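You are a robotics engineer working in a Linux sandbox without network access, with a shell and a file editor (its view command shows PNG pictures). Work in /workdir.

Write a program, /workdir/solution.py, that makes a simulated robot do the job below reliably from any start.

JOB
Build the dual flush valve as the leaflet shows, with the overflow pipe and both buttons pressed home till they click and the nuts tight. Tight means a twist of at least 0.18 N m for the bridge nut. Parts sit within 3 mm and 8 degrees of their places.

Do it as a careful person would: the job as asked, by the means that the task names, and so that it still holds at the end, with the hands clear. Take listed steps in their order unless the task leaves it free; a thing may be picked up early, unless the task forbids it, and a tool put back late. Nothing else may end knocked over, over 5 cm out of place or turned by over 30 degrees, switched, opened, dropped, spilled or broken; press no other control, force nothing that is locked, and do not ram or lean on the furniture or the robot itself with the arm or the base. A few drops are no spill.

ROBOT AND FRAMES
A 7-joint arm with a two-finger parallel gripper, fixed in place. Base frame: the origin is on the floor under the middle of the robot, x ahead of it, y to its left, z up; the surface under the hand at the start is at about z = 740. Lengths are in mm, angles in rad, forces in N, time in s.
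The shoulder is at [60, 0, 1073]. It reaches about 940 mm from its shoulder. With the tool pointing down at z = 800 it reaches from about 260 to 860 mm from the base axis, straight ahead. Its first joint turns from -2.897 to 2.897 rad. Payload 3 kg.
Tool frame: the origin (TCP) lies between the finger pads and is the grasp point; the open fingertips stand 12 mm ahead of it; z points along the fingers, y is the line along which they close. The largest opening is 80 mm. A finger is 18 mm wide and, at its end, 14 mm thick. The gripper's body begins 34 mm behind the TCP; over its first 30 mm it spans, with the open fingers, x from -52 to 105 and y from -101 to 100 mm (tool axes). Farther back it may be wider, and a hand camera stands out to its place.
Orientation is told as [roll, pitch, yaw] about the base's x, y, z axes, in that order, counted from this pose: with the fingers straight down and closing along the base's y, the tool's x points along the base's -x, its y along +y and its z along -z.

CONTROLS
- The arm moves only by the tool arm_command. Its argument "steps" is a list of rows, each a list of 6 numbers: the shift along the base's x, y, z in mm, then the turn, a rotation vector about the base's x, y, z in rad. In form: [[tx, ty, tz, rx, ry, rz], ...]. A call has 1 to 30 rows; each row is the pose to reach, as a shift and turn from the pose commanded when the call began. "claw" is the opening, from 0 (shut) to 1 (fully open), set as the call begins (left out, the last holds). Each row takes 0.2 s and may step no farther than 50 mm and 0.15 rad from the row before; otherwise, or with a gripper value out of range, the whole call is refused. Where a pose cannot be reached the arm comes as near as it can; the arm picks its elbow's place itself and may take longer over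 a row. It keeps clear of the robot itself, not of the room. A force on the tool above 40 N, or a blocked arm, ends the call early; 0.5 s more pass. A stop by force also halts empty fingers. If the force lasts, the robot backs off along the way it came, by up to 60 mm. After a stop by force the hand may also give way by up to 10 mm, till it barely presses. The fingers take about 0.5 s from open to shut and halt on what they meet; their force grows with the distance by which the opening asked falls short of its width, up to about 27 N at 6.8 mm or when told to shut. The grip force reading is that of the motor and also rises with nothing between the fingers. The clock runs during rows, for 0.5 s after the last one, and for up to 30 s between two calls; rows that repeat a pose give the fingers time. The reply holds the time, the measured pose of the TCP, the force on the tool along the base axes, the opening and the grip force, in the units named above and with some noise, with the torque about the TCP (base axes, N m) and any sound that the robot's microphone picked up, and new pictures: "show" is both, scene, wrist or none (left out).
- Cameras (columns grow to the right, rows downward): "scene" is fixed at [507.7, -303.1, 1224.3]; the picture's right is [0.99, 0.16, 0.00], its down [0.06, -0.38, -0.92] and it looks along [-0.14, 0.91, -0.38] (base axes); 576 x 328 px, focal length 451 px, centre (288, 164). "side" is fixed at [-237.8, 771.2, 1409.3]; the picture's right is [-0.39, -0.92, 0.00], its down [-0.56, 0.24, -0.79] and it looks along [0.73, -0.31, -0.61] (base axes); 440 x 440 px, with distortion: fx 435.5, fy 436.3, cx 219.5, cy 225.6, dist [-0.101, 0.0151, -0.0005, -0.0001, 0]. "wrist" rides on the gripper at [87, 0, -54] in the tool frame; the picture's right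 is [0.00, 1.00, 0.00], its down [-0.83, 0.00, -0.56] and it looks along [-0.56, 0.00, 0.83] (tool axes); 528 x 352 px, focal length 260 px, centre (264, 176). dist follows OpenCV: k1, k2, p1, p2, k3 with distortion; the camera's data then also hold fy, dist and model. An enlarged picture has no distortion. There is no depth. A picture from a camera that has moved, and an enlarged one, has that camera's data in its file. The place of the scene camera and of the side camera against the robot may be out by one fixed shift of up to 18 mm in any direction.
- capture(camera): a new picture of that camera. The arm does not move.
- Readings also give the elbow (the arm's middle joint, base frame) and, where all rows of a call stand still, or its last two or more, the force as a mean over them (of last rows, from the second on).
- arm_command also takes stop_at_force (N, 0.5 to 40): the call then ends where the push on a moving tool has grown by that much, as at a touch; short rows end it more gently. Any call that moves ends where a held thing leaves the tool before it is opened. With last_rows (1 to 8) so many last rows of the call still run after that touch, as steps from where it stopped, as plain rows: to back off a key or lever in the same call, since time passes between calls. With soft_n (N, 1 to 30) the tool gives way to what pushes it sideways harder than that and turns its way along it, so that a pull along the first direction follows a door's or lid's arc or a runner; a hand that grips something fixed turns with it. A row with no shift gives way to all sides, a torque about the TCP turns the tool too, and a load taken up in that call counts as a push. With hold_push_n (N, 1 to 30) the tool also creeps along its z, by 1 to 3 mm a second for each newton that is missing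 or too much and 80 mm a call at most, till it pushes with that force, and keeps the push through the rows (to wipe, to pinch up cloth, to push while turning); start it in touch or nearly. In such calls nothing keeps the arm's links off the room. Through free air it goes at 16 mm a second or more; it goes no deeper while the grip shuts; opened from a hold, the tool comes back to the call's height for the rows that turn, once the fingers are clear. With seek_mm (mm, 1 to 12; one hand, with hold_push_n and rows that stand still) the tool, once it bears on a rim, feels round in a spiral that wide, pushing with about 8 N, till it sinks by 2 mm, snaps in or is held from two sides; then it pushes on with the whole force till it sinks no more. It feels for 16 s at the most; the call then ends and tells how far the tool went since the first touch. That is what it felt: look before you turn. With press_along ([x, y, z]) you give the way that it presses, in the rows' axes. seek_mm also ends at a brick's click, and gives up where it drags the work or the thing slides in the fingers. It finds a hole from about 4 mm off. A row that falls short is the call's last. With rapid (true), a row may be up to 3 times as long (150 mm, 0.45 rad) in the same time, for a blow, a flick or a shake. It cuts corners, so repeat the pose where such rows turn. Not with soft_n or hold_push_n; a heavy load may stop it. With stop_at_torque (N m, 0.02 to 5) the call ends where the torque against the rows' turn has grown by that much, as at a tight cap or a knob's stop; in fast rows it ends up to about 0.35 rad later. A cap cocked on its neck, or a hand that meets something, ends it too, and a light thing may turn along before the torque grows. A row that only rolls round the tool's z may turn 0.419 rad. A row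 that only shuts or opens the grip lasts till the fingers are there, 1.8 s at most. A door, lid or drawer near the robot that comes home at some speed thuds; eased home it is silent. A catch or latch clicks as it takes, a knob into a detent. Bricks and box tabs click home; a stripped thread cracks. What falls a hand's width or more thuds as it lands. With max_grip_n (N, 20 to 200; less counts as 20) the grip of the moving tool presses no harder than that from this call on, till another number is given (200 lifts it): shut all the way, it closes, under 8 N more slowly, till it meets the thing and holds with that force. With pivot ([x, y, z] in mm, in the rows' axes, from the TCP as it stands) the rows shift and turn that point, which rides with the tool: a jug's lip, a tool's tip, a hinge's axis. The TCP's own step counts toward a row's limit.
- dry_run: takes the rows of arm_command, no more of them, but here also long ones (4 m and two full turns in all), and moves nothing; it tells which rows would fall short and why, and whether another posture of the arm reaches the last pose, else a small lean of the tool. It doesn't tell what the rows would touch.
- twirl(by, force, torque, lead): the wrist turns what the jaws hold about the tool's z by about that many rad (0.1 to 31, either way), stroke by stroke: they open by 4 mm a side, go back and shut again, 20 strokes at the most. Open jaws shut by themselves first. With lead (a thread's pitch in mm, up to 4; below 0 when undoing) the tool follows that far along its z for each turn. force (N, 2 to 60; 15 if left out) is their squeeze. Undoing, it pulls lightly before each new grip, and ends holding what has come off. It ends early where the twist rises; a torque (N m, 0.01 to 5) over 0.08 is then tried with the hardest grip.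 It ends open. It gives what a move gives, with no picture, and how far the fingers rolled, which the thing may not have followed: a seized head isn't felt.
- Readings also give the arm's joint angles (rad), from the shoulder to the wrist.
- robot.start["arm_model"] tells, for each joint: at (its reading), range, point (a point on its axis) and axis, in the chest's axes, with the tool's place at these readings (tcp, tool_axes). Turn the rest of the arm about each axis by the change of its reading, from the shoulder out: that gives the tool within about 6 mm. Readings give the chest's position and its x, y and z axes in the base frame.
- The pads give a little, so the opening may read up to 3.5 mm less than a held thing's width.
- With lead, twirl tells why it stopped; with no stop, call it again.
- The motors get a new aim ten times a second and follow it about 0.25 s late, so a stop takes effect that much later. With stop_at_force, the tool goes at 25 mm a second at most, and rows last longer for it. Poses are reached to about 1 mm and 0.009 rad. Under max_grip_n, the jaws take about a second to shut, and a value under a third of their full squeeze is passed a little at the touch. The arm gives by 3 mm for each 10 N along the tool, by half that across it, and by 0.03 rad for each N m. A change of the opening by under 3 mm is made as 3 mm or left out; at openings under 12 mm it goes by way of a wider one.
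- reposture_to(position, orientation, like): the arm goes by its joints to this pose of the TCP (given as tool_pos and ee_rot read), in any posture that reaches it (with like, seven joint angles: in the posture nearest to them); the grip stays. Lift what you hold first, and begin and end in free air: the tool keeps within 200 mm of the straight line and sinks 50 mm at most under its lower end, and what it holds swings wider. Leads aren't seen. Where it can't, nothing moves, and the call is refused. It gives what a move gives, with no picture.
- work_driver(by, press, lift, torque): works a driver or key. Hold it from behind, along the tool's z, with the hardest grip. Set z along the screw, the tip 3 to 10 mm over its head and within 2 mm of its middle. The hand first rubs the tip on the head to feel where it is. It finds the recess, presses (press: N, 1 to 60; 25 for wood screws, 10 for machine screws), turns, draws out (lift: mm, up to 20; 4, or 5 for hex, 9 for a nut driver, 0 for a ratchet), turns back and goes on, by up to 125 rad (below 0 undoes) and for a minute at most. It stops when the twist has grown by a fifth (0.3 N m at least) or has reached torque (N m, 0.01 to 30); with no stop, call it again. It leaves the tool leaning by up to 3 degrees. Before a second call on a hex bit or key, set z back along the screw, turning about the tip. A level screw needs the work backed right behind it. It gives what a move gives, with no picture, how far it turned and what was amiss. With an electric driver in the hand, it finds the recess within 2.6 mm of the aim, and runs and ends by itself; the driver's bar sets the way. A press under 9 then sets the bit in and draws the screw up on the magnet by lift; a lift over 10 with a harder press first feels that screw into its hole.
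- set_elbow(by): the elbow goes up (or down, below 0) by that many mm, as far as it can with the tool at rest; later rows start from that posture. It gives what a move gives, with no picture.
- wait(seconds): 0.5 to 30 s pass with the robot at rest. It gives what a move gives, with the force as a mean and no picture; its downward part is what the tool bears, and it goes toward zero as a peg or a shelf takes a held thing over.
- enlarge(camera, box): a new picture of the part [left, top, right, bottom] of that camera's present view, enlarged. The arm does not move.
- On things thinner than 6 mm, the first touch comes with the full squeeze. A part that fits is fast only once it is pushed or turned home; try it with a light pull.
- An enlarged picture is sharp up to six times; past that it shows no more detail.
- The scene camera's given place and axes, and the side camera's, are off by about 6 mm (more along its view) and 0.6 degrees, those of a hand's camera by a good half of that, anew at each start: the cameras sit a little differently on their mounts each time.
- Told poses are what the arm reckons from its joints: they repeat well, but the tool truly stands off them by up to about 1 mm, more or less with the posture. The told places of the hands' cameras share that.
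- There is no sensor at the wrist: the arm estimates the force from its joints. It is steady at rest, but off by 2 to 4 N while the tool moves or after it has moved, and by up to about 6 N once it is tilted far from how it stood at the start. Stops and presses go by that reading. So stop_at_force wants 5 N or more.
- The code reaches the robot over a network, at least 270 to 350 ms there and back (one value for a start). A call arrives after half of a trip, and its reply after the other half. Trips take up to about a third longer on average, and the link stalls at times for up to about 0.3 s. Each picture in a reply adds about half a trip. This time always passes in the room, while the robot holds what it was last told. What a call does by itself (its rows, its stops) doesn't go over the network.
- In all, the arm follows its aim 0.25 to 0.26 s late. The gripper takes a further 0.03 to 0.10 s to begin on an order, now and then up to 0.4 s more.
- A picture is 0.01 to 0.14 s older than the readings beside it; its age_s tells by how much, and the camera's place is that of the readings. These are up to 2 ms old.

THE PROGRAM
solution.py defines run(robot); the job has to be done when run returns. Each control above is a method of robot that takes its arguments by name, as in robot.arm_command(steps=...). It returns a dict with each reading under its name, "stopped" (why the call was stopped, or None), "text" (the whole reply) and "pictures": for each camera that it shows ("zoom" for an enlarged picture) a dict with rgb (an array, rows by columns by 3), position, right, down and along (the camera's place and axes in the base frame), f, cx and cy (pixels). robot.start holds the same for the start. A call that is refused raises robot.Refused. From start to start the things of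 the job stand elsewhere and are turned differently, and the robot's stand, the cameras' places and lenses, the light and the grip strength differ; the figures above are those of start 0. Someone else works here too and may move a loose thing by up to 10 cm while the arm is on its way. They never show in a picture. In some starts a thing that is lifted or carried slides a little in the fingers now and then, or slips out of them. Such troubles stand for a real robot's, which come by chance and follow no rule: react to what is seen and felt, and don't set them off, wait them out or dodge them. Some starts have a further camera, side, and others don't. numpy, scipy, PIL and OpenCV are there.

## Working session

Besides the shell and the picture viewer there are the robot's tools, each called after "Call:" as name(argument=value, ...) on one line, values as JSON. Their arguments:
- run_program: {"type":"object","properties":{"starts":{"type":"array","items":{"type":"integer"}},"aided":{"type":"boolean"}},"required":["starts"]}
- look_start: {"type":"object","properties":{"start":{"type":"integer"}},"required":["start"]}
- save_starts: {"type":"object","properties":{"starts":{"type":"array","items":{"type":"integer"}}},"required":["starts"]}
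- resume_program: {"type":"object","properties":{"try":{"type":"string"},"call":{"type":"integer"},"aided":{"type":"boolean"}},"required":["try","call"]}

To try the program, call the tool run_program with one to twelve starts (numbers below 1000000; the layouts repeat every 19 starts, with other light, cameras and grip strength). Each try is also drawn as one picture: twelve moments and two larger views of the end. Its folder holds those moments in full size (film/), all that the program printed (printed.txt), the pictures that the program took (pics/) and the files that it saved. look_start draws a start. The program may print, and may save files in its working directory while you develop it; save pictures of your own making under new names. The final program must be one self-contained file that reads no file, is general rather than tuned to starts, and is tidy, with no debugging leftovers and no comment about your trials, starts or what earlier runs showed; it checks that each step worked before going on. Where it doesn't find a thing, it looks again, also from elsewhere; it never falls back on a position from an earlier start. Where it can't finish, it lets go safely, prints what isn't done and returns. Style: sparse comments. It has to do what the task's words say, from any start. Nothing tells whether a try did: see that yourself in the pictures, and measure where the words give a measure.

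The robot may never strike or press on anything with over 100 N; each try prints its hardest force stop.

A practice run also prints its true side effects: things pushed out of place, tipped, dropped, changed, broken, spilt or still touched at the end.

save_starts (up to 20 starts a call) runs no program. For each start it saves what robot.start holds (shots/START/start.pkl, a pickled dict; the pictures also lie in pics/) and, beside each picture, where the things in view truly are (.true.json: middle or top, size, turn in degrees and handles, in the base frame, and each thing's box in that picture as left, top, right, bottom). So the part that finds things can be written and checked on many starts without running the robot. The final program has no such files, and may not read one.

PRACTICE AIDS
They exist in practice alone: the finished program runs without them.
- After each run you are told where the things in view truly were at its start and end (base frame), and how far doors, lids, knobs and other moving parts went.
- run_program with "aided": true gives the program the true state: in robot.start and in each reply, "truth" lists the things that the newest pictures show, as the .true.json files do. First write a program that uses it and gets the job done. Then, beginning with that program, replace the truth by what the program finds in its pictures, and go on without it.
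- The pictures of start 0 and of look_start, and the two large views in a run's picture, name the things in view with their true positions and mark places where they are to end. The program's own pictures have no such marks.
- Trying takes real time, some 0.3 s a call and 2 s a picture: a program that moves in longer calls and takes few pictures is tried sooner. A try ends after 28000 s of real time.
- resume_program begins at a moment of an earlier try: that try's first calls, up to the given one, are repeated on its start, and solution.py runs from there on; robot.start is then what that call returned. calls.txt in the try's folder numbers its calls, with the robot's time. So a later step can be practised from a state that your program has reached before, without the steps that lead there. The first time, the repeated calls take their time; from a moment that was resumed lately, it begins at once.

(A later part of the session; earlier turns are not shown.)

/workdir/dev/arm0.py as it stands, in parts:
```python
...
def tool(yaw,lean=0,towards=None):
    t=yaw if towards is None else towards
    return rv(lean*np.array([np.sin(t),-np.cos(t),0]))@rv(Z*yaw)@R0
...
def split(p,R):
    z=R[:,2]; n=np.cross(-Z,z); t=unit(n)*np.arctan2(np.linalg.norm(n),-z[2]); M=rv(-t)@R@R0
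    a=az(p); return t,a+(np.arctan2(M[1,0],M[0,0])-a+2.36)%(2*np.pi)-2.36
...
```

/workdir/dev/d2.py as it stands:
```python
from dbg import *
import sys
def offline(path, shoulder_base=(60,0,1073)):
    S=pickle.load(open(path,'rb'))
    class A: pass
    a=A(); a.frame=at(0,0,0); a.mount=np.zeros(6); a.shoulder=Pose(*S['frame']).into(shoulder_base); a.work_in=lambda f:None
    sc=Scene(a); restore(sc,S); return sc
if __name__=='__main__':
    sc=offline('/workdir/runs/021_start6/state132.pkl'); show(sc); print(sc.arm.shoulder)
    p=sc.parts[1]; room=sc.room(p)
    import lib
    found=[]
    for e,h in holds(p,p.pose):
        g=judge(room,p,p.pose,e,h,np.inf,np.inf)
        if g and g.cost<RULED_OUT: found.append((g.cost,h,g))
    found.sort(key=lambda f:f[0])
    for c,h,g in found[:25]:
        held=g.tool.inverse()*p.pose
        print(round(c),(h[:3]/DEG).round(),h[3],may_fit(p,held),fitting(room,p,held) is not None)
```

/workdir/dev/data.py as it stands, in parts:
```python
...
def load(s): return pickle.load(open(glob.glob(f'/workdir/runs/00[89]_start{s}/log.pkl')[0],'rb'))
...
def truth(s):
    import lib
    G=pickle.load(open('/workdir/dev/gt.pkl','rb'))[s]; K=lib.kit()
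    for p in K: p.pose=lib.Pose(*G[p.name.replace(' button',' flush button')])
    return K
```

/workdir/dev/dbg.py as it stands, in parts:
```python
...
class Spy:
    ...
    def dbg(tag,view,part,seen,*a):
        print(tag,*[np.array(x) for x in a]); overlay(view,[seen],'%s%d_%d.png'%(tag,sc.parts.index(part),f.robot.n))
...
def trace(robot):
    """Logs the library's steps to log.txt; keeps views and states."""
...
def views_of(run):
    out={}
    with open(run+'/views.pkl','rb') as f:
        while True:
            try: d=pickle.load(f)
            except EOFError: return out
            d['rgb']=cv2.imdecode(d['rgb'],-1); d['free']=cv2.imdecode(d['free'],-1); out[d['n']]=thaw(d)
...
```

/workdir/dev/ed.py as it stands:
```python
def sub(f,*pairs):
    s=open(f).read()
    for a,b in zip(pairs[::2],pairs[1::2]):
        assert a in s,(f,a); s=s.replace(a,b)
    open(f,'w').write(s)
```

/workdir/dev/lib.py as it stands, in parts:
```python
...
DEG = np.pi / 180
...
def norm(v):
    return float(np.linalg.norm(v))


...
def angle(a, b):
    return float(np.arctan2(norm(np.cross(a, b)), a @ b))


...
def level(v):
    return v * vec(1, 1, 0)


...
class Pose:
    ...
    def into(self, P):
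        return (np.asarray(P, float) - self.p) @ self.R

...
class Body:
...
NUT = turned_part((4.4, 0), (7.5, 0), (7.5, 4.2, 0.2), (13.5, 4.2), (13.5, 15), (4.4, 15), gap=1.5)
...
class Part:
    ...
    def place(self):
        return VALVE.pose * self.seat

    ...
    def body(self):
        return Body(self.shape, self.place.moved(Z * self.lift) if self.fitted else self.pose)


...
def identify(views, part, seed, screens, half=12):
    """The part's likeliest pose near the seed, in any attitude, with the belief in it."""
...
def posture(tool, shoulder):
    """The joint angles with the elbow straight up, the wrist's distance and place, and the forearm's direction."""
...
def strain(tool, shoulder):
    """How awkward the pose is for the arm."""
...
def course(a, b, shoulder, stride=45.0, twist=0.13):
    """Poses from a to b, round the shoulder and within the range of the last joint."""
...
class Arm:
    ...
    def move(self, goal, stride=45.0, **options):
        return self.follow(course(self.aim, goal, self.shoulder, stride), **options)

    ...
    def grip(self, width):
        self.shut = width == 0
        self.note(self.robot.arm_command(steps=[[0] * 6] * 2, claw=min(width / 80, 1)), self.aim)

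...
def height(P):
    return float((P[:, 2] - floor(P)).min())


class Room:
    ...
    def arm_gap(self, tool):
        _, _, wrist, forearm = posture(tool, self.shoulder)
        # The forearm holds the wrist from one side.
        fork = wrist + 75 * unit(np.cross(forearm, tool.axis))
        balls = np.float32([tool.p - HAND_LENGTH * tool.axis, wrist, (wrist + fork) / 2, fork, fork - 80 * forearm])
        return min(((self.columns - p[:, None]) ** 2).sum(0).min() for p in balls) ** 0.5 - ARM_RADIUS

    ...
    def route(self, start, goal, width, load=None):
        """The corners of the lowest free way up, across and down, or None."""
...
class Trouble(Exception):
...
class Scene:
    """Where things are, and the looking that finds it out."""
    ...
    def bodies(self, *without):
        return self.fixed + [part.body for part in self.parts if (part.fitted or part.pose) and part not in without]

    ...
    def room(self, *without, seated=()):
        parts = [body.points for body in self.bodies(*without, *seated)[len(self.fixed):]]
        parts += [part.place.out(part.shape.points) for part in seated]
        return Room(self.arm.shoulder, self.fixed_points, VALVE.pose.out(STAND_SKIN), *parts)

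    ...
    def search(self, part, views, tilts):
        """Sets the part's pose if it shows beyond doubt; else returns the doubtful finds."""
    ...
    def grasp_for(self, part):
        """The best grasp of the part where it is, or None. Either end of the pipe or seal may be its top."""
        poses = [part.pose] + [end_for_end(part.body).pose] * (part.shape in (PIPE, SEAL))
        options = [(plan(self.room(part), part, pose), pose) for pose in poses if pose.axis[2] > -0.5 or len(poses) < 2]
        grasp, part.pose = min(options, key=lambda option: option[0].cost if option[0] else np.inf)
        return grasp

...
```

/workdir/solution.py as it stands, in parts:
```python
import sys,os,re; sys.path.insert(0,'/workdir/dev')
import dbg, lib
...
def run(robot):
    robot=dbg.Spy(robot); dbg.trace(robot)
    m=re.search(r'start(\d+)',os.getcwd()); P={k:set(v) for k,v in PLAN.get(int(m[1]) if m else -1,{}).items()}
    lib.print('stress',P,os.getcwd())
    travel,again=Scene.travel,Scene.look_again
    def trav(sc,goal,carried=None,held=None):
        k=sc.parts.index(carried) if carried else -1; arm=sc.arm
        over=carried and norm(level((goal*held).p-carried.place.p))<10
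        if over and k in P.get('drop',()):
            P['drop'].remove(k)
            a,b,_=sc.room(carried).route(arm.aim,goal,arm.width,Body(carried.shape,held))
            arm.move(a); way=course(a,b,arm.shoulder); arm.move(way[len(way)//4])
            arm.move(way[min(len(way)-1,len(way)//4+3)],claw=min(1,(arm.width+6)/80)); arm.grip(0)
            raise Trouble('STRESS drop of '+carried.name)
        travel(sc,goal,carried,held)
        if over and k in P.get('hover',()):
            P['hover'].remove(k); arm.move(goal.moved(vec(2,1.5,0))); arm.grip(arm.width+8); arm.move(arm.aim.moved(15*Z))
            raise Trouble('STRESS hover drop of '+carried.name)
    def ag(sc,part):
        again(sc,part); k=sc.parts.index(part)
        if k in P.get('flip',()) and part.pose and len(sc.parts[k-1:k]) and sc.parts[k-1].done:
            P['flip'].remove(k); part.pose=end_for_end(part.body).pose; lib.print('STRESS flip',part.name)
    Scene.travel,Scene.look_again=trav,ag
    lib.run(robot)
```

```bash
cd /workdir/dev; cat > stress.py <<'EOF'
import sys,os,re; sys.path.insert(0,'/workdir/dev')
import dbg, lib
from lib import *
PLAN={100:(0,7,9,11),101:(1,8,10,12),102:(2,5,7,10),103:(3,6,8,11),104:(4,7,9,12),105:(5,8,10,11),106:(0,1,7,12),107:(2,6,8,9)}
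def run(robot):
    robot=dbg.Spy(robot); dbg.trace(robot)
    m=re.search(r'start(\d+)',os.getcwd()); n=int(m[1]) if m else -1; P=set(PLAN.get(n,())); rng=np.random.default_rng(n)
    lib.print('stress',P,os.getcwd())
    travel,survey=Scene.travel,Scene.survey; lost=[]
    def trav(sc,goal,carried=None,held=None):
        k=sc.parts.index(carried) if carried else -1; arm=sc.arm
        if carried and norm(level((goal*held).p-carried.place.p))<10 and k in P:
            P.remove(k); lost[:]=[carried]
            f,a,b,*_=sc.room(carried).route(arm.aim,goal,arm.width,Body(carried.shape,held))
            arm.move(f); arm.move(a); way=course(a,b,arm.shoulder,8,0.03); r=rng.uniform(45,115)
            i=next((i for i,w in enumerate(way) if norm(level((w*held).p))<r),len(way)//2); i=max(0,min(i,len(way)-5))
            arm.move(way[i])
            arm.move(way[min(len(way)-1,i+3)],claw=min(1,(arm.width+6)/80)); arm.grip(0)
            raise Trouble('STRESS drop of %s at %s'%(carried.name,(way[i]*held).p.round()))
        travel(sc,goal,carried,held)
    def surv(sc):
        survey(sc)
        for p in lost:
            for name,t in robot.truth.items():
                if p.name.split()[-1] in name and (p.shape is NUT or p.name.split()[0] in name):
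                    dbg.print('  TRUTH',name,sc.arm.frame.into(t.get('middle') or t.get('top')),{k:v for k,v in t.items() if k in('size','turn','tilt')})
    Scene.travel,Scene.survey=trav,surv
    lib.run(robot)
EOF
python3 - <<'EOF'
import json,glob
f=glob.glob('/workdir/shots/0/pics/*wrist.true.json')[0]; d=json.load(open(f)); print(str(d)[:900])
EOF
cp stress.py ../solution.py
```

```text
{'time_s': 0.0, 'things': [{'name': 'flush seal', 'centre': [402.0, 699.0, 761.0], 'size': [52.0, 52.0, 5.0], 'yaw': -45.0, 'tilt': 0, 'foot_top_z': [759.0, 764.0], 'box': [464, 76, 510, 117]}, {'name': 'lift tube', 'centre': [356.0, 759.0, 789.0], 'size': [42.0, 42.0, 80.0], 'yaw': -45.0, 'tilt': 0, 'foot_top_z': [749.0, 829.0]}, {'name': 'ballast ring', 'centre': [289.0, 626.0, 754.0], 'size': [38.0, 38.0, 11.0], 'yaw': 140.0, 'tilt': 0, 'foot_top_z': [749.0, 760.0], 'box': [445, 0, 480, 11]}, {'name': 'large float', 'centre': [202.0, 603.0, 762.0], 'size': [50.0, 50.0, 26.0], 'yaw': -135.0, 'tilt': 0, 'foot_top_z': [749.0, 775.0]}, {'name': 'small float', 'centre': [302.0, 712.0, 759.0], 'size': [42.0, 42.0, 20.0], 'yaw': 77.0, 'tilt': 0, 'foot_top_z': [749.0, 769.0], 'box': [513, 0, 528, 27]}, {'name': 'valve bridge', 'centre': [494.0, 330.0, 755.0], 'size': [144.0, 32.0, 12.0], 'yaw
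```

```bash
cd /workdir/dev; python3 - <<'EOF'
from ed import sub
sub('stress.py',"sc.arm.frame.into(t.get('middle') or t.get('top')),{k:v for k,v in t.items() if k in('size','turn','tilt')})","sc.arm.frame.into(t['centre']),t.get('tilt'),'SEEN',p.pose and (p.body.centre,round(angle(p.pose.axis,Z)/DEG)))")
EOF
cp stress.py ../solution.py; python3 -c "import ast;ast.parse(open('/workdir/solution.py').read())"; python3 -m pyflakes lib.py 2>&1 | head
```

```text
python3.13: No module named pyflakes
```

Call:
run_program(starts=[100,101,102,103,104,105,106,107], aided=true)

```text
start 100: the program ran to its end; ended at 2386 s after 1353 calls; force stops 0; side effects: none; picture: runs/031_start100/film.png
truly, at the start (base frame, mm): flush seal middle [472.0, 557.0, 761.0], turned -45.0 degrees; lift tube middle [396.0, 591.0, 789.0], turned -171.0 degrees; ballast ring middle [267.0, 480.0, 754.0], turned 148.0 degrees; large float middle [393.0, 321.0, 762.0], turned -104.0 degrees; small float middle [321.0, 382.0, 757.0], turned -88.0 degrees; valve bridge middle [578.0, 197.0, 755.0], turned -45.0 degrees; green push rod middle [542.0, 623.0, 748.0], turned 142.0 degrees; blue push rod middle [745.0, 216.0, 777.0], turned -168.0 degrees; overflow pipe middle [331.0, 607.0, 801.0], turned -45.0 degrees; bridge nut middle [585.0, 281.0, 756.0], turned -45.0 degrees; small flush button middle [448.0, 493.0, 756.0], turned 106.0 degrees; bridge nut middle [644.0, 330.0, 756.0], turned -120.0 degrees; large flush button middle [769.0, 265.0, 756.0], turned -126.0 degrees; small red t-shirt middle [201.0, 746.0, 774.0], its own corners (two of the hem, then the upper outer ends) [[231.0, 732.0, 753.0], [218.0, 755.0, 745.0], [220.0, 848.0, 745.0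], [149.0, 656.0, 746.0]], the middle of its top edge [158.0, 765.0, 746.0], 21% lying open; dry washing basket middle [200.0, 745.0, 765.0], turned -45.0 degrees
truly, at the end (base frame, mm): flush seal middle [551.0, 438.0, 781.0], turned -99.0 degrees; lift tube middle [551.0, 437.0, 824.0], turned 62.0 degrees; ballast ring middle [550.0, 437.0, 794.0], turned 148.0 degrees; large float middle [551.0, 437.0, 813.0], turned -98.0 degrees; small float middle [551.0, 437.0, 836.0], turned 17.0 degrees; valve bridge middle [551.0, 437.0, 890.0], turned -45.0 degrees; green push rod middle [539.0, 449.0, 898.0], turned 163.0 degrees; blue push rod middle [563.0, 425.0, 898.0], turned -84.0 degrees; overflow pipe middle [588.0, 474.0, 818.0], turned -88.0 degrees; bridge nut middle [511.0, 477.0, 903.0], turned 140.0 degrees; small flush button middle [539.0, 449.0, 925.0], turned -180.0 degrees; bridge nut middle [590.0, 398.0, 903.0], turned 15.0 degrees; large flush button middle [563.0, 425.0, 925.0], turned -96.0 degrees; flush valve stand middle [559.0, 446.0, 831.0], turned -45.0 degrees; flush valve board middle [512.0, 398.0, 758.0], turned -45.0 degrees; flush valve leaflet middle [698.0, 655.0, 873.0], turned -58.0 degrees
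stress {0, 9, 11, 7} /workdir/runs/031_start100
Setback: STRESS drop of flush seal at [-100.   24.  197.].
Setback: STRESS drop of left bridge nut at [ 72. -48. 187.].
Setback: STRESS drop of green push rod at [ 48. -43. 175.].
Setback: STRESS drop of small button at [-45.  -8. 198.].
Setback: the small button isn't on the stand.
The valve is built.

start 101: the program ran to its end; ended at 1042 s after 624 calls; force stops 0; side effects: none; picture: runs/031_start101/film.png
truly, at the start (base frame, mm): flush seal middle [402.0, 699.0, 761.0], turned -45.0 degrees; lift tube middle [367.0, 779.0, 789.0], turned -91.0 degrees; ballast ring middle [374.0, 544.0, 754.0], turned 113.0 degrees; large float middle [193.0, 602.0, 762.0], turned -166.0 degrees; small float middle [293.0, 666.0, 759.0], turned 30.0 degrees; valve bridge middle [453.0, 370.0, 755.0], turned 131.0 degrees; green push rod middle [504.0, 285.0, 777.0], turned 139.0 degrees; blue push rod middle [347.0, 436.0, 777.0], turned 49.0 degrees; overflow pipe middle [260.0, 748.0, 801.0], turned -45.0 degrees; bridge nut middle [711.0, 384.0, 756.0], turned -159.0 degrees; small flush button middle [605.0, 337.0, 756.0], turned 159.0 degrees; bridge nut middle [669.0, 419.0, 756.0], turned -116.0 degrees; large flush button middle [603.0, 457.0, 756.0], turned 50.0 degrees; flush valve board middle [441.0, 540.0, 758.0], turned -45.0 degrees
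truly, at the end (base frame, mm): flush seal middle [479.0, 578.0, 814.0], turned -38.0 degrees; lift tube middle [407.0, 848.0, 755.0], turned 95.0 degrees; ballast ring middle [374.0, 544.0, 754.0], turned 113.0 degrees; large float middle [193.0, 602.0, 762.0], turned -166.0 degrees; small float middle [293.0, 666.0, 759.0], turned 30.0 degrees; valve bridge middle [453.0, 370.0, 755.0], turned 131.0 degrees; green push rod middle [504.0, 285.0, 777.0], turned 139.0 degrees; blue push rod middle [347.0, 436.0, 777.0], turned 49.0 degrees; overflow pipe middle [260.0, 748.0, 801.0], turned -45.0 degrees; bridge nut middle [711.0, 384.0, 756.0], turned -159.0 degrees; small flush button middle [605.0, 337.0, 756.0], turned 159.0 degrees; bridge nut middle [669.0, 419.0, 756.0], turned -116.0 degrees; large flush button middle [603.0, 457.0, 756.0], turned 50.0 degrees; flush valve leaflet middle [644.0, 757.0, 873.0], turned -54.0 degrees; flush valve stand middle [488.0, 587.0, 831.0], turned -45.0 degrees; flush valve board middle [441.0, 539.0, 758.0], turned -45.0 degrees
stress {8, 1, 10, 12} /workdir/runs/031_start101
Setback: STRESS drop of lift tube at [-101.   38.  182.].
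Setback: the fingers can't get at the lift tube.
Setback: the fingers can't get at the lift tube.
Setback: the fingers can't get at the lift tube.
Setback: the fingers can't get at the lift tube.
Setback: the fingers can't get at the lift tube.
Setback: the fingers can't get at the lift tube.
Stopped: the fingers can't get at the lift tube.
Not in place: lift tube, ballast ring, large float, small float, overflow pipe, valve bridge, left bridge nut, right bridge nut, green push rod, blue push rod, small button, large button.

start 102: the program ran to its end; ended at 1009 s after 657 calls; force stops 0; side effects: none; picture: runs/031_start102/film.png
truly, at the start (base frame, mm): flush seal middle [728.0, 160.0, 761.0], turned -90.0 degrees; lift tube middle [718.0, 244.0, 789.0], turned 83.0 degrees; ballast ring middle [517.0, 203.0, 754.0], turned 135.0 degrees; large float middle [560.0, 70.0, 762.0], turned -133.0 degrees; small float middle [636.0, 145.0, 759.0], turned 104.0 degrees; valve bridge middle [548.0, -170.0, 755.0], turned -90.0 degrees; green push rod middle [497.0, -81.0, 768.0], turned -176.0 degrees; blue push rod middle [627.0, -95.0, 777.0], turned -73.0 degrees; overflow pipe middle [663.0, 295.0, 801.0], turned -90.0 degrees; bridge nut middle [665.0, -294.0, 756.0], turned 101.0 degrees; small flush button middle [602.0, -168.0, 756.0], turned -70.0 degrees; bridge nut middle [662.0, -172.0, 756.0], turned -113.0 degrees; large flush button middle [496.0, -249.0, 753.0], turned 126.0 degrees; flush valve board middle [643.0, 20.0, 758.0], turned -90.0 degrees; flush valve stand middle [710.0, 20.0, 831.0], turned -90.0 degrees
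truly, at the end (base frame, mm): flush seal middle [699.0, 21.0, 781.0], turned -84.0 degrees; lift tube middle [698.0, 21.0, 824.0], turned 120.0 degrees; ballast ring middle [670.0, 64.0, 768.0], turned 135.0 degrees; large float middle [560.0, 70.0, 762.0], turned -133.0 degrees; small float middle [636.0, 145.0, 759.0], turned 104.0 degrees; valve bridge middle [548.0, -170.0, 755.0], turned -90.0 degrees; green push rod middle [497.0, -81.0, 768.0], turned -176.0 degrees; blue push rod middle [627.0, -95.0, 777.0], turned -73.0 degrees; overflow pipe middle [663.0, 295.0, 801.0], turned -90.0 degrees; bridge nut middle [665.0, -294.0, 756.0], turned 101.0 degrees; small flush button middle [602.0, -168.0, 756.0], turned -70.0 degrees; bridge nut middle [662.0, -172.0, 756.0], turned -113.0 degrees; large flush button middle [496.0, -249.0, 753.0], turned 126.0 degrees; flush valve stand middle [710.0, 20.0, 831.0], turned -90.0 degrees; flush valve board middle [643.0, 20.0, 758.0], turned -90.0 degrees; flush valve leaflet middle [916.0, 8.0, 873.0], turned -89.0 degrees
stress {2, 10, 5, 7} /workdir/runs/031_start102
Setback: STRESS drop of ballast ring at [-45. -30. 182.].
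Setback: the fingers can't get at the ballast ring.
Setback: the fingers can't get at the ballast ring.
Setback: the fingers can't get at the ballast ring.
Setback: the fingers can't get at the ballast ring.
Setback: the fingers can't get at the ballast ring.
Setback: the fingers can't get at the ballast ring.
Stopped: the fingers can't get at the ballast ring.
Not in place: ballast ring, large float, small float, overflow pipe, valve bridge, left bridge nut, right bridge nut, green push rod, blue push rod, small button, large button.

start 103: the program ran to its end; ended at 1524 s after 1011 calls; force stops 0; side effects: none; picture: runs/031_start103/film.png
truly, at the start (base frame, mm): flush seal middle [331.0, 628.0, 761.0], turned -45.0 degrees; lift tube middle [252.0, 693.0, 789.0], turned 158.0 degrees; ballast ring middle [257.0, 500.0, 754.0], turned 138.0 degrees; large float middle [190.0, 583.0, 762.0], turned -69.0 degrees; small float middle [238.0, 429.0, 759.0], turned -155.0 degrees; valve bridge middle [388.0, 333.0, 755.0], turned -48.0 degrees; green push rod middle [557.0, 453.0, 777.0], turned -28.0 degrees; blue push rod middle [629.0, 293.0, 777.0], turned -34.0 degrees; overflow pipe middle [190.0, 677.0, 801.0], turned -45.0 degrees; bridge nut middle [298.0, 558.0, 756.0], turned 77.0 degrees; small flush button middle [399.0, 399.0, 756.0], turned -153.0 degrees; bridge nut middle [511.0, 271.0, 756.0], turned 137.0 degrees; large flush button middle [453.0, 363.0, 756.0], turned -9.0 degrees
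truly, at the end (base frame, mm): flush seal middle [409.0, 508.0, 781.0], turned -38.0 degrees; lift tube middle [408.0, 508.0, 824.0], turned -153.0 degrees; ballast ring middle [409.0, 508.0, 794.0], turned 139.0 degrees; large float middle [409.0, 508.0, 813.0], turned -61.0 degrees; small float middle [409.0, 508.0, 836.0], turned -143.0 degrees; valve bridge middle [386.0, 428.0, 755.0], turned -41.0 degrees; green push rod middle [557.0, 453.0, 777.0], turned -28.0 degrees; blue push rod middle [629.0, 293.0, 777.0], turned -34.0 degrees; overflow pipe middle [446.0, 545.0, 818.0], turned -106.0 degrees; bridge nut middle [298.0, 558.0, 756.0], turned 77.0 degrees; small flush button middle [391.0, 385.0, 756.0], turned -158.0 degrees; bridge nut middle [511.0, 271.0, 756.0], turned 137.0 degrees; large flush button middle [453.0, 363.0, 756.0], turned -9.0 degrees; flush valve board middle [370.0, 469.0, 758.0], turned -45.0 degrees; flush valve stand middle [417.0, 516.0, 831.0], turned -45.0 degrees; flush valve leaflet middle [629.0, 626.0, 873.0], turned -42.0 degrees
stress {8, 11, 3, 6} /workdir/runs/031_start103
Setback: STRESS drop of large float at [-59. -19. 182.].
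Setback: STRESS drop of valve bridge at [ 42. -43. 187.].
Setback: the fingers can't get at the valve bridge.
Setback: the fingers can't get at the valve bridge.
Setback: the fingers can't get at the valve bridge.
Setback: the fingers can't get at the valve bridge.
Setback: the fingers can't get at the valve bridge.
Setback: the fingers can't get at the valve bridge.
Stopped: the fingers can't get at the valve bridge.
Not in place: valve bridge, left bridge nut, right bridge nut, green push rod, blue push rod, small button, large button.

start 104: the program ran to its end; ended at 2895 s after 1791 calls; force stops 0; side effects: none; picture: runs/031_start104/film.png
truly, at the start (base frame, mm): flush seal middle [437.0, 663.0, 761.0], turned -45.0 degrees; lift tube middle [409.0, 764.0, 789.0], turned -7.0 degrees; ballast ring middle [366.0, 561.0, 754.0], turned 70.0 degrees; large float middle [287.0, 639.0, 762.0], turned -144.0 degrees; small float middle [161.0, 615.0, 758.0], turned -64.0 degrees; valve bridge middle [543.0, 303.0, 755.0], turned -45.0 degrees; green push rod middle [643.0, 497.0, 777.0], turned -11.0 degrees; blue push rod middle [387.0, 477.0, 777.0], turned 139.0 degrees; overflow pipe middle [296.0, 713.0, 801.0], turned -45.0 degrees; bridge nut middle [505.0, 267.0, 752.0], turned -56.0 degrees; small flush button middle [337.0, 496.0, 756.0], turned 125.0 degrees; bridge nut middle [646.0, 305.0, 756.0], turned 71.0 degrees; large flush button middle [581.0, 356.0, 756.0], turned -112.0 degrees; small red t-shirt middle [165.0, 852.0, 774.0], its own corners (two of the hem, then the upper outer ends) [[196.0, 838.0, 753.0], [182.0, 861.0, 745.0], [185.0, 955.0, 745.0], [114.0, 762.0, 746.0]], the middle of its top edge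 [122.0, 871.0, 746.0], 21% lying open; dry washing basket middle [165.0, 851.0, 765.0], turned -45.0 degrees
truly, at the end (base frame, mm): flush seal middle [515.0, 544.0, 781.0], turned -33.0 degrees; lift tube middle [515.0, 544.0, 824.0], turned 50.0 degrees; ballast ring middle [515.0, 544.0, 794.0], turned 88.0 degrees; large float middle [515.0, 543.0, 813.0], turned -137.0 degrees; small float middle [515.0, 544.0, 836.0], turned 144.0 degrees; valve bridge middle [516.0, 544.0, 890.0], turned -45.0 degrees; green push rod middle [643.0, 497.0, 777.0], turned -11.0 degrees; blue push rod middle [388.0, 477.0, 777.0], turned 139.0 degrees; overflow pipe middle [552.0, 580.0, 818.0], turned -94.0 degrees; bridge nut middle [505.0, 267.0, 752.0], turned -56.0 degrees; small flush button middle [337.0, 497.0, 756.0], turned 125.0 degrees; bridge nut middle [248.0, 593.0, 763.0], turned 75.0 degrees; large flush button middle [581.0, 356.0, 756.0], turned -112.0 degrees; flush valve stand middle [524.0, 552.0, 831.0], turned -45.0 degrees; flush valve leaflet middle [745.0, 668.0, 873.0], turned -35.0 degrees; flush valve board middle [476.0, 504.0, 758.0], turned -45.0 degrees
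stress {9, 4, 12, 7} /workdir/runs/031_start104
Setback: STRESS drop of small float at [-97. -37. 182.].
Setback: STRESS drop of left bridge nut at [ 92. -15. 187.].
Setback: the left bridge nut is nowhere to be seen.
Setback: the left bridge nut isn't on the stand.
Setback: the left bridge nut is nowhere to be seen.
Setback: the left bridge nut isn't on the stand.
Setback: the left bridge nut is nowhere to be seen.
Setback: the left bridge nut isn't on the stand.
Stopped: the left bridge nut is nowhere to be seen.
Not in place: left bridge nut, right bridge nut, green push rod, blue push rod, small button, large button.

start 105: the program ran to its end; ended at 2589 s after 1585 calls; force stops 1, the hardest at 135 N; side effects: none; picture: runs/031_start105/film.png
truly, at the start (base frame, mm): flush seal middle [366.0, 663.0, 761.0], turned -45.0 degrees; lift tube middle [320.0, 723.0, 789.0], turned -45.0 degrees; ballast ring middle [360.0, 480.0, 754.0], turned -21.0 degrees; large float middle [135.0, 586.0, 762.0], turned 64.0 degrees; small float middle [215.0, 509.0, 759.0], turned 87.0 degrees; valve bridge middle [405.0, 343.0, 755.0], turned 106.0 degrees; green push rod middle [575.0, 286.0, 777.0], turned 97.0 degrees; blue push rod middle [285.0, 532.0, 777.0], turned 24.0 degrees; overflow pipe middle [225.0, 713.0, 801.0], turned -45.0 degrees; bridge nut middle [680.0, 360.0, 756.0], turned 165.0 degrees; small flush button middle [408.0, 453.0, 756.0], turned -38.0 degrees; bridge nut middle [624.0, 340.0, 756.0], turned 72.0 degrees; large flush button middle [484.0, 407.0, 756.0], turned -29.0 degrees; flush valve board middle [405.0, 504.0, 758.0], turned -45.0 degrees; apricot towel middle [711.0, 166.0, 759.0], its own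 corners [[587.0, 168.0, 747.0], [720.0, 42.0, 747.0], [836.0, 176.0, 792.0], [718.0, 303.0, 747.0]], 30% lying open; towel basket middle [716.0, 172.0, 757.0], turned -45.0 degrees
truly, at the end (base frame, mm): flush seal middle [444.0, 543.0, 781.0], turned -38.0 degrees; lift tube middle [444.0, 543.0, 824.0], turned -72.0 degrees; ballast ring middle [444.0, 542.0, 794.0], turned -20.0 degrees; large float middle [444.0, 542.0, 813.0], turned 49.0 degrees; small float middle [444.0, 542.0, 836.0], turned 105.0 degrees; valve bridge middle [443.0, 544.0, 890.0], turned 135.0 degrees; green push rod middle [432.0, 556.0, 898.0], turned 132.0 degrees; blue push rod middle [456.0, 533.0, 898.0], turned 13.0 degrees; overflow pipe middle [481.0, 580.0, 818.0], turned -125.0 degrees; bridge nut middle [404.0, 583.0, 903.0], turned -154.0 degrees; small flush button middle [432.0, 556.0, 925.0], turned -113.0 degrees; bridge nut middle [484.0, 504.0, 903.0], turned 58.0 degrees; large flush button middle [456.0, 533.0, 925.0], turned -10.0 degrees; flush valve stand middle [453.0, 552.0, 831.0], turned -45.0 degrees; flush valve board middle [405.0, 504.0, 758.0], turned -45.0 degrees; flush valve leaflet middle [649.0, 643.0, 873.0], turned -42.0 degrees
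stress {8, 10, 11, 5} /workdir/runs/031_start105
Setback: STRESS drop of overflow pipe at [-76.  40.  56.].
Setback: STRESS drop of right bridge nut at [110.   3. 187.].
Setback: the blue push rod isn't in the fingers as it was.
Setback: STRESS drop of blue push rod at [-31. -39. 183.].
Setback: STRESS drop of small button at [ 31. -72. 198.].
Setback: the arm stopped on its way: stopped in row 2: the force on the tool passed its limit at 135 N (the readings are from after the stop); the commanded pose is now the measured one.
Setback: the arm stopped on its way: stopped in row 24: the held thing left the tool; the commanded pose is now the measured one.
The valve is built.

start 106: the program ran to its end; ended at 3259 s after 1975 calls; force stops 0; side effects: none; picture: runs/031_start106/film.png
truly, at the start (base frame, mm): flush seal middle [402.0, 699.0, 761.0], turned -45.0 degrees; lift tube middle [269.0, 664.0, 789.0], turned -44.0 degrees; ballast ring middle [341.0, 614.0, 754.0], turned -50.0 degrees; large float middle [343.0, 514.0, 762.0], turned -175.0 degrees; small float middle [168.0, 605.0, 757.0], turned 14.0 degrees; valve bridge middle [467.0, 377.0, 755.0], turned 133.0 degrees; green push rod middle [612.0, 315.0, 777.0], turned -141.0 degrees; blue push rod middle [512.0, 412.0, 777.0], turned 11.0 degrees; overflow pipe middle [260.0, 748.0, 801.0], turned -45.0 degrees; bridge nut middle [464.0, 725.0, 752.0], turned -75.0 degrees; small flush button middle [623.0, 377.0, 756.0], turned -15.0 degrees; bridge nut middle [633.0, 542.0, 756.0], turned 48.0 degrees; large flush button middle [711.0, 442.0, 756.0], turned -45.0 degrees; apricot towel middle [747.0, 201.0, 759.0], its own corners [[622.0, 203.0, 747.0], [755.0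, 77.0, 747.0], [871.0, 211.0, 792.0], [754.0, 338.0, 747.0]], 30% lying open; towel basket middle [752.0, 207.0, 757.0], turned -45.0 degrees; flush valve board middle [441.0, 540.0, 758.0], turned -45.0 degrees
truly, at the end (base frame, mm): flush seal middle [480.0, 579.0, 781.0], turned -17.0 degrees; lift tube middle [479.0, 578.0, 824.0], turned -38.0 degrees; ballast ring middle [480.0, 578.0, 794.0], turned -80.0 degrees; large float middle [480.0, 578.0, 813.0], turned -161.0 degrees; small float middle [479.0, 578.0, 836.0], turned -111.0 degrees; valve bridge middle [480.0, 579.0, 890.0], turned 135.0 degrees; green push rod middle [612.0, 315.0, 777.0], turned -141.0 degrees; blue push rod middle [512.0, 412.0, 777.0], turned 11.0 degrees; overflow pipe middle [516.0, 615.0, 818.0], turned -101.0 degrees; bridge nut middle [273.0, 575.0, 756.0], turned -170.0 degrees; small flush button middle [623.0, 377.0, 756.0], turned -15.0 degrees; bridge nut middle [527.0, 437.0, 763.0], turned 51.0 degrees; large flush button middle [711.0, 442.0, 756.0], turned -45.0 degrees; flush valve stand middle [488.0, 587.0, 831.0], turned -45.0 degrees; flush valve board middle [441.0, 540.0, 758.0], turned -45.0 degrees; flush valve leaflet middle [629.0, 786.0, 873.0], turned -43.0 degrees
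stress {0, 1, 12, 7} /workdir/runs/031_start106
Setback: STRESS drop of flush seal at [-110.   25.  197.].
Setback: STRESS drop of lift tube at [-39. -10. 182.].
Setback: STRESS drop of left bridge nut at [ 23.  43. 187.].
Setback: the left bridge nut is nowhere to be seen.
Setback: the left bridge nut isn't on the stand.
Setback: the left bridge nut is nowhere to be seen.
Setback: the left bridge nut isn't on the stand.
Setback: the left bridge nut is nowhere to be seen.
Setback: the left bridge nut isn't on the stand.
Stopped: the left bridge nut is nowhere to be seen.
Not in place: left bridge nut, right bridge nut, green push rod, blue push rod, small button, large button.

start 107: the program ran to its end; ended at 3838 s after 2171 calls; force stops 1, the hardest at 40 N; side effects: none; picture: runs/031_start107/film.png
truly, at the start (base frame, mm): flush seal middle [366.0, 663.0, 761.0], turned -45.0 degrees; lift tube middle [296.0, 697.0, 789.0], turned 52.0 degrees; ballast ring middle [89.0, 614.0, 753.0], turned 105.0 degrees; large float middle [202.0, 602.0, 762.0], turned -56.0 degrees; small float middle [240.0, 474.0, 759.0], turned -152.0 degrees; valve bridge middle [472.0, 303.0, 755.0], turned -45.0 degrees; green push rod middle [655.0, 464.0, 768.0], turned -36.0 degrees; blue push rod middle [346.0, 612.0, 777.0], turned 70.0 degrees; overflow pipe middle [225.0, 713.0, 801.0], turned -45.0 degrees; bridge nut middle [391.0, 309.0, 752.0], turned -42.0 degrees; small flush button middle [564.0, 375.0, 756.0], turned 130.0 degrees; bridge nut middle [342.0, 490.0, 756.0], turned 45.0 degrees; large flush button middle [407.0, 433.0, 756.0], turned -5.0 degrees
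truly, at the end (base frame, mm): flush seal middle [444.0, 544.0, 781.0], turned 28.0 degrees; lift tube middle [443.0, 544.0, 824.0], turned 29.0 degrees; ballast ring middle [443.0, 543.0, 794.0], turned -50.0 degrees; large float middle [443.0, 544.0, 813.0], turned -67.0 degrees; small float middle [443.0, 544.0, 836.0], turned -161.0 degrees; valve bridge middle [443.0, 544.0, 890.0], turned 135.0 degrees; green push rod middle [655.0, 464.0, 768.0], turned -36.0 degrees; blue push rod middle [281.0, 549.0, 777.0], turned 50.0 degrees; overflow pipe middle [480.0, 580.0, 818.0], turned -107.0 degrees; bridge nut middle [392.0, 564.0, 772.0], turned 4.0 degrees; small flush button middle [564.0, 375.0, 756.0], turned 130.0 degrees; bridge nut middle [404.0, 583.0, 903.0], turned 102.0 degrees; large flush button middle [425.0, 361.0, 756.0], turned -4.0 degrees; flush valve stand middle [452.0, 552.0, 831.0], turned -45.0 degrees; flush valve leaflet middle [622.0, 742.0, 873.0], turned -33.0 degrees; flush valve board middle [405.0, 504.0, 758.0], turned -45.0 degrees
stress {8, 9, 2, 6} /workdir/runs/031_start107
Setback: STRESS drop of ballast ring at [-81. -29. 182.].
Setback: STRESS drop of valve bridge at [ 68. -38. 187.].
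Setback: STRESS drop of right bridge nut at [-63. -37. 187.].
Setback: the right bridge nut is nowhere to be seen.
Setback: the right bridge nut isn't on the stand.
Setback: the right bridge nut is nowhere to be seen.
Setback: the right bridge nut isn't on the stand.
Setback: the right bridge nut is nowhere to be seen.
Setback: the right bridge nut isn't on the stand.
Stopped: the right bridge nut is nowhere to be seen.
Not in place: right bridge nut, green push rod, blue push rod, small button, large button.
```

```bash
cd /workdir/runs; grep -n -B22 -A22 "passed its limit" 031_start105/log.txt | cut -c1-210 | head -70; echo ------; grep -n -B14 -A6 -E "limit|blocked" 031_start107/log.txt | cut -c1-210 | head -40
```

```text
246-  #1115 arm_command ['hold_push_n', 'seek_mm', 'press_along'] F [-4.0, 0.4, -0.9] w 14.8 ['mean force: [-3.53, -0.4, 1.03]', 'the tool went since the first touch: [-3.1, 0.8, -25.9]', 'stopped in row 3: it 
247-  seek [ 23.44  -0.34 165.61]
248-  push 7 False [-0.49  0.35  2.21] [-4.32 -4.73 10.3 ]
249-== secure blue push rod #1122 t1918 real3311
250-  stand [0.77 0.75] [0.1  0.07] 0.004
251-  guide 0.75 [-0.28  0.68  0.72] tilt 1
252-== bring small button #1129 t1927 real3322
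253-  again small button (array([ 42.3, -92.5,   7.5]), 0)
254-  take lean0 pitch0 cost21 w36 True
255-  held 0.89 [ 0.15 -0.15  0.15] [-0.01  0.    0.  ]
256-  #1148 arm_command ['claw'] F [-2.2, -0.2, -0.9] w 27.2 ['heard: thud']
257-Setback: STRESS drop of small button at [ 31. -72. 198.].
258-== survey  #1152 t1964 real3359
259-  stand [0.78 0.78 0.43 0.45 0.69 0.57] [-0.12  0.22] 0.002
260-  again small button None
261-    id small button [1207, 1209] 0.71 [  26. -150.   10.] 85
262-  missing [] tilted [('small button', 85)]
263-  TRUTH small flush button [  26.03 -150.75   12.61] 86 SEEN (array([  26.21, -150.28,   10.49]), 85)
264-== bring small button #1209 t2030 real3424
265-    id small button [1212, 1215] 0.72 [  26. -150.   11.] 86
266-  again small button (array([  26.4, -150.3,   10.6]), 86)
267-  take lean14 pitch73 cost113 w35 False
268:  #1218 arm_command [] F [-2.9, -0.7, -3.5] w 35.2 ['stopped in row 2: the force on the tool passed its limit at 135 N (the readings are from after the stop); the commanded pose is now the measured one']
269:Setback: the arm stopped on its way: stopped in row 2: the force on the tool passed its limit at 135 N (the readings are from after the stop); the commanded pose is now the measured one.
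270-== survey  #1220 t2056 real3462
271-  stand [0.8  0.74 0.41 0.56 0.7  0.59] [0.01 0.05] 0.002
272-  missing [] tilted [('small button', 86)]
273-  TRUTH small flush button [  26.03 -150.75   12.61] 86 SEEN (array([  26.39, -150.26,   10.55]), 86)
274-== bring small button #1263 t2096 real3508
275-    id small button [1267, 1270] 0.64 [  26. -150.   11.] 86
276-  again small button (array([  26.3, -150.3,   10.8]), 87)
277-  take lean13 pitch74 cost114 w34 False
278-  held 0.87 [-0.02 -0.44 -0.44] [-0.    0.   -0.01]
279-== set_down  #1279 t2134 real3541
280-  #1281 arm_command [] F [-0.9, 1.4, -0.4] w 0.0 ['heard: thud', 'stopped in row 24: the held thing left the tool; the commanded pose is now the measured one']
281-Setback: the arm stopped on its way: stopped in row 24: the held thing left the tool; the commanded pose is now the measured one.
282-== survey  #1284 t2148 real3556
283-  stand [0.73 0.79 0.71 0.69 0.66 0.  ] [0.08 0.11] 0.004
284-  again small button None
285-    id small button pan 0.57 [-140. -177.    7.] 179
286-    id small button [1339, 1343] 0.75 [-140. -178.    7.] 177
287-  missing [] tilted [('small button', 177)]
288-  TRUTH small flush button [-140.16 -176.73    8.61] 180 SEEN (array([-139.59, -177.56,    7.28]), 177)
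289-== bring small button #1343 t2217 real3617
290-    id small button [1348, 1350] 0.73 [-140. -177.    7.] 177
291-  again small button (array([-139.7, -177.3,    7.2]), 177)
------
35-  stand [0.7] [-0.38  0.88] 0.001
36-  push 30 True [ 0.48  0.65 -0.  ] [ 1.83 -2.84 17.4 ]
37-  push 36 True [-0.05  1.8  -0.51] [ 1.06  0.35 15.  ]
38-== secure flush seal #184 t302 real341
39-  stand [0.72 0.71] [0.02 0.53] 0.000
40-  guide 0.66 [-0.51  0.37 30.18] tilt 1
41-== bring lift tube #192 t312 real349
42-    id lift tube [195, 197] 0.68 [-214.    5.   40.] 0
43-  again lift tube (array([-213.7,    5.4,   40.2]), 0)
44-  take lean0 pitch0 cost19 w36 True
45-  held 0.81 [-0.06  0.06 -0.89] [ 0.  0. -0.]
46-  held 0.66 [ 0.47 -0.23  0.95] [-0.01 -0.    0.  ]
47-  stand [0.68] [0.25 0.65] 0.001
48-  push 7 True [ 0.18  0.13 -0.55] [ 0.49 -0.07  0.2 ]
49:  #245 arm_command [] F [1.2, -0.4, -0.2] w 20.3 ['stopped in row 1: the force on the tool passed its limit at 40 N (the readings are from after the stop); the commanded pose is now the measured one']
50-  push 33 True [ 0.44 -0.45 -1.39] [ 1.13  0.56 -0.2 ]
51-== secure lift tube #248 t386 real520
52-  stand [0.75 0.74] [-0.03  0.49] 0.001
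53-  guide 0.75 [-0.44 -0.22 -0.18] tilt 0
54-== bring ballast ring #256 t394 real529
55-    id ballast ring [259, 261] 0.81 [-301. -199.    4.] 23
```

```bash
cd /workdir/runs; sed -n '1208,1222p' 031_start105/calls.txt | cut -c1-420; echo; sed -n '1266,1274p' 031_start105/calls.txt | cut -c1-300; echo; sed -n '236,247p' 031_start107/calls.txt | cut -c1-300; ls 031_start105/pics | sed -n '1,5p'; ls 031_start105/pics | wc -l
```

```text
1208 2030.2 s arm_command
1209 2030.6 s enlarge
1210 2032.2 s arm_command
1211 2035.1 s arm_command
1212 2035.4 s enlarge
1213 2038.4 s arm_command
1214 2039.5 s arm_command
1215 2039.8 s enlarge
1216 2044.7 s arm_command
1217 2051.5 s arm_command
1218 2052.8 s arm_command
1219 2054.7 s wait
1220 2056.1 s arm_command
1221 2057.5 s arm_command
1222 2063.3 s arm_command

1266 2109.3 s arm_command
1267 2109.6 s enlarge
1268 2112.7 s arm_command
1269 2113.8 s arm_command
1270 2114.2 s enlarge
1271 2119.1 s arm_command
1272 2125.9 s arm_command
1273 2127.1 s arm_command
1274 2127.5 s enlarge

236 371.0 s arm_command
237 372.2 s arm_command
238 373.4 s arm_command
239 374.5 s arm_command
240 375.6 s arm_command
241 376.6 s arm_command
242 377.8 s arm_command
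243 378.9 s arm_command
244 380.0 s arm_command
245 381.4 s arm_command
246 383.3 s wait
247 384.8 s arm_command
000_scene.json
000_scene.png
000_side.json
000_side.png
000_wrist.json
1118
```

```bash
cd /workdir/dev; cat > d10.py <<'EOF'
from d2 import *
run='/workdir/runs/031_start105'
V=views_of(run); sc=offline(run+'/state1209.pkl'); p=sc.parts[11]; sh=sc.arm.shoulder
print(sh,[ (n,V[n].tool[0]) for n in V if 1205<n<1232 or 1265<n<1280])
for n in 1215,1270:
    start=Pose(*V[n].tool); views=[V[k] for k in ((1212,1215) if n==1215 else (1267,1270))]
    p.pose=identify(views,p,p.body,sc.bodies(p))[1].pose
    g=sc.grasp_for(p); room=sc.room(); way=room.route(start,g.before,g.width)
    print('grasp',g.tool.p,g.tool.axis,g.tool.R[:,0],g.cost); cur=start
    for w in way:
        if norm(w.p-cur.p)+100*norm(w.R-cur.R)>.5:
            c=course(cur,w,sh); print('leg',len(c),w.p)
            for x in c[::3]+c[-1:]:
                q,st,wr,fa=posture(x,sh); print('    ',x.p.round(),'gap %.0f arm %.0f h %.0f'%(room.gap(x,g.width,most=60),room.arm_gap(x),height(x.out(HAND_SKIN))),q.round(2),round(st),round(strain(x,sh)),'lens r %.0f'%norm(level(x.out(LENS)-sh)))
        cur=w
EOF
OMP_NUM_THREADS=1 python3 d10.py; ls /workdir/runs/031_start105/film; ls /workdir/runs/031_start105/pics | grep -E "^12(0|1|2)"
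```

```text
[ 111.75 -655.71  325.61] [(1207, array([  59.52, -182.46,  150.11])), (1209, array([   5.84, -191.67,  149.71])), (1212, array([  59.94, -183.88,  154.71])), (1215, array([   6.05, -193.72,  154.81])), (1229, array([-177.39, -145.22,  262.31])), (1267, array([  59.87, -183.81,  154.81])), (1270, array([   5.76, -193.72,  155.31])), (1274, array([  31.07, -137.67,   66.91])), (1279, array([  26.53, -149.12,   48.51]))]
grasp [  26.83 -148.51   18.22] [-0.09 -0.23 -0.97] [ 0.01  0.97 -0.24] 112.957121704068
leg 30 [  31.26 -136.82  154.81]
     [   7. -192.  155.] gap 60 arm 202 h 188 [1.79 0.07 0.   2.48 0.01 0.6  0.54] 390 2 lens r 404
     [   9. -186.  155.] gap 60 arm 195 h 187 [1.78 0.09 0.   2.44 0.03 0.63 0.15] 400 1 lens r 397
     [  11. -180.  155.] gap 60 arm 187 h 184 [ 1.77  0.11  0.    2.41  0.05  0.67 -0.23] 410 1 lens r 403
     [  14. -175.  155.] gap 60 arm 180 h 180 [ 1.76  0.13  0.    2.37  0.07  0.71 -0.61] 420 1 lens r 423
     [  16. -169.  155.] gap 55 arm 173 h 177 [ 1.75  0.15  0.    2.34  0.08  0.74 -0.99] 430 1 lens r 453
     [  19. -163.  155.] gap 49 arm 166 h 174 [ 1.74  0.18  0.    2.3   0.1   0.78 -1.37] 440 2 lens r 489
     [  21. -158.  155.] gap 42 arm 160 h 158 [ 1.73  0.2   0.    2.27  0.11  0.82 -1.74] 450 3 lens r 527
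     [  24. -152.  155.] gap 42 arm 154 h 159 [ 1.72  0.22  0.    2.23  0.12  0.86 -2.11] 460 4 lens r 561
     [  27. -146.  155.] gap 53 arm 148 h 152 [ 1.71  0.24  0.    2.19  0.13  0.9  -2.48] 471 5 lens r 590
     [  29. -141.  155.] gap 19 arm 142 h 149 [ 1.7   0.27  0.    2.15  0.14  0.94 -2.85] 481 5 lens r 612
     [  31. -137.  155.] gap 13 arm 139 h 148 [ 1.69  0.28  0.    2.13  0.14  0.96 -3.1 ] 488 6 lens r 621
leg 2 [  31.26 -136.82   66.63]
     [  31. -137.  111.] gap 3 arm 101 h 104 [ 1.69  0.37  0.    2.14  0.15  0.87 -3.11] 486 6 lens r 621
     [  31. -137.   67.] gap 8 arm 67 h 60 [ 1.7   0.46  0.    2.13  0.17  0.78 -3.13] 487 6 lens r 621
grasp [  26.75 -148.16   18.44] [-0.1  -0.25 -0.96] [ 0.04  0.97 -0.26] 111.17894894910341
leg 30 [  31.58 -135.5   155.31]
     [   6. -192.  155.] gap 60 arm 202 h 189 [1.79 0.07 0.   2.47 0.01 0.6  0.54] 391 2 lens r 404
     [   9. -186.  155.] gap 60 arm 194 h 187 [1.78 0.09 0.   2.44 0.03 0.64 0.15] 401 1 lens r 397
     [  11. -180.  155.] gap 60 arm 186 h 184 [ 1.77  0.11  0.    2.4   0.05  0.68 -0.23] 412 1 lens r 404
     [  13. -174.  155.] gap 60 arm 179 h 180 [ 1.76  0.14  0.    2.37  0.07  0.72 -0.61] 422 1 lens r 423
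     [  16. -168.  155.] gap 54 arm 172 h 177 [ 1.75  0.16  0.    2.33  0.09  0.76 -0.98] 433 1 lens r 453
     [  19. -163.  155.] gap 48 arm 165 h 174 [ 1.74  0.18  0.    2.29  0.1   0.8  -1.36] 443 2 lens r 489
     [  21. -157.  155.] gap 41 arm 158 h 157 [ 1.73  0.2   0.    2.25  0.12  0.84 -1.72] 454 3 lens r 526
     [  24. -151.  155.] gap 40 arm 152 h 158 [ 1.72  0.23  0.    2.21  0.13  0.88 -2.09] 465 4 lens r 561
     [  27. -145.  155.] gap 50 arm 146 h 151 [ 1.71  0.25  0.    2.17  0.14  0.92 -2.46] 475 5 lens r 591
     [  30. -139.  155.] gap 16 arm 140 h 147 [ 1.7   0.28  0.    2.13  0.15  0.96 -2.83] 486 5 lens r 612
     [  32. -135.  155.] gap 11 arm 137 h 146 [ 1.69  0.29  0.    2.11  0.15  0.99 -3.07] 494 6 lens r 622
leg 2 [  31.58 -135.5    66.57]
     [  32. -135.  111.] gap 0 arm 98 h 101 [ 1.69  0.38  0.    2.12  0.16  0.9  -3.09] 491 6 lens r 622
     [  32. -135.   67.] gap 8 arm 63 h 57 [ 1.69  0.47  0.    2.11  0.18  0.81 -3.1 ] 493 6 lens r 622
00_0s.png
01_55s.png
02_137s.png
03_215s.png
04_329s.png
05_502s.png
06_776s.png
07_1009s.png
08_1290s.png
09_1615s.png
10_2107s.png
11_2589s.png
1204_zoom.json
1204_zoom.png
1209_zoom.json
1209_zoom.png
120_zoom.json
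120_zoom.png
1221_zoom.json
1221_zoom.png
1222_zoom.json
1222_zoom.png
1223_zoom.json
1223_zoom.png
1224_zoom.json
1224_zoom.png
1225_zoom.json
1225_zoom.png
1228_zoom.json
1228_zoom.png
1229_zoom.json
1229_zoom.png
```

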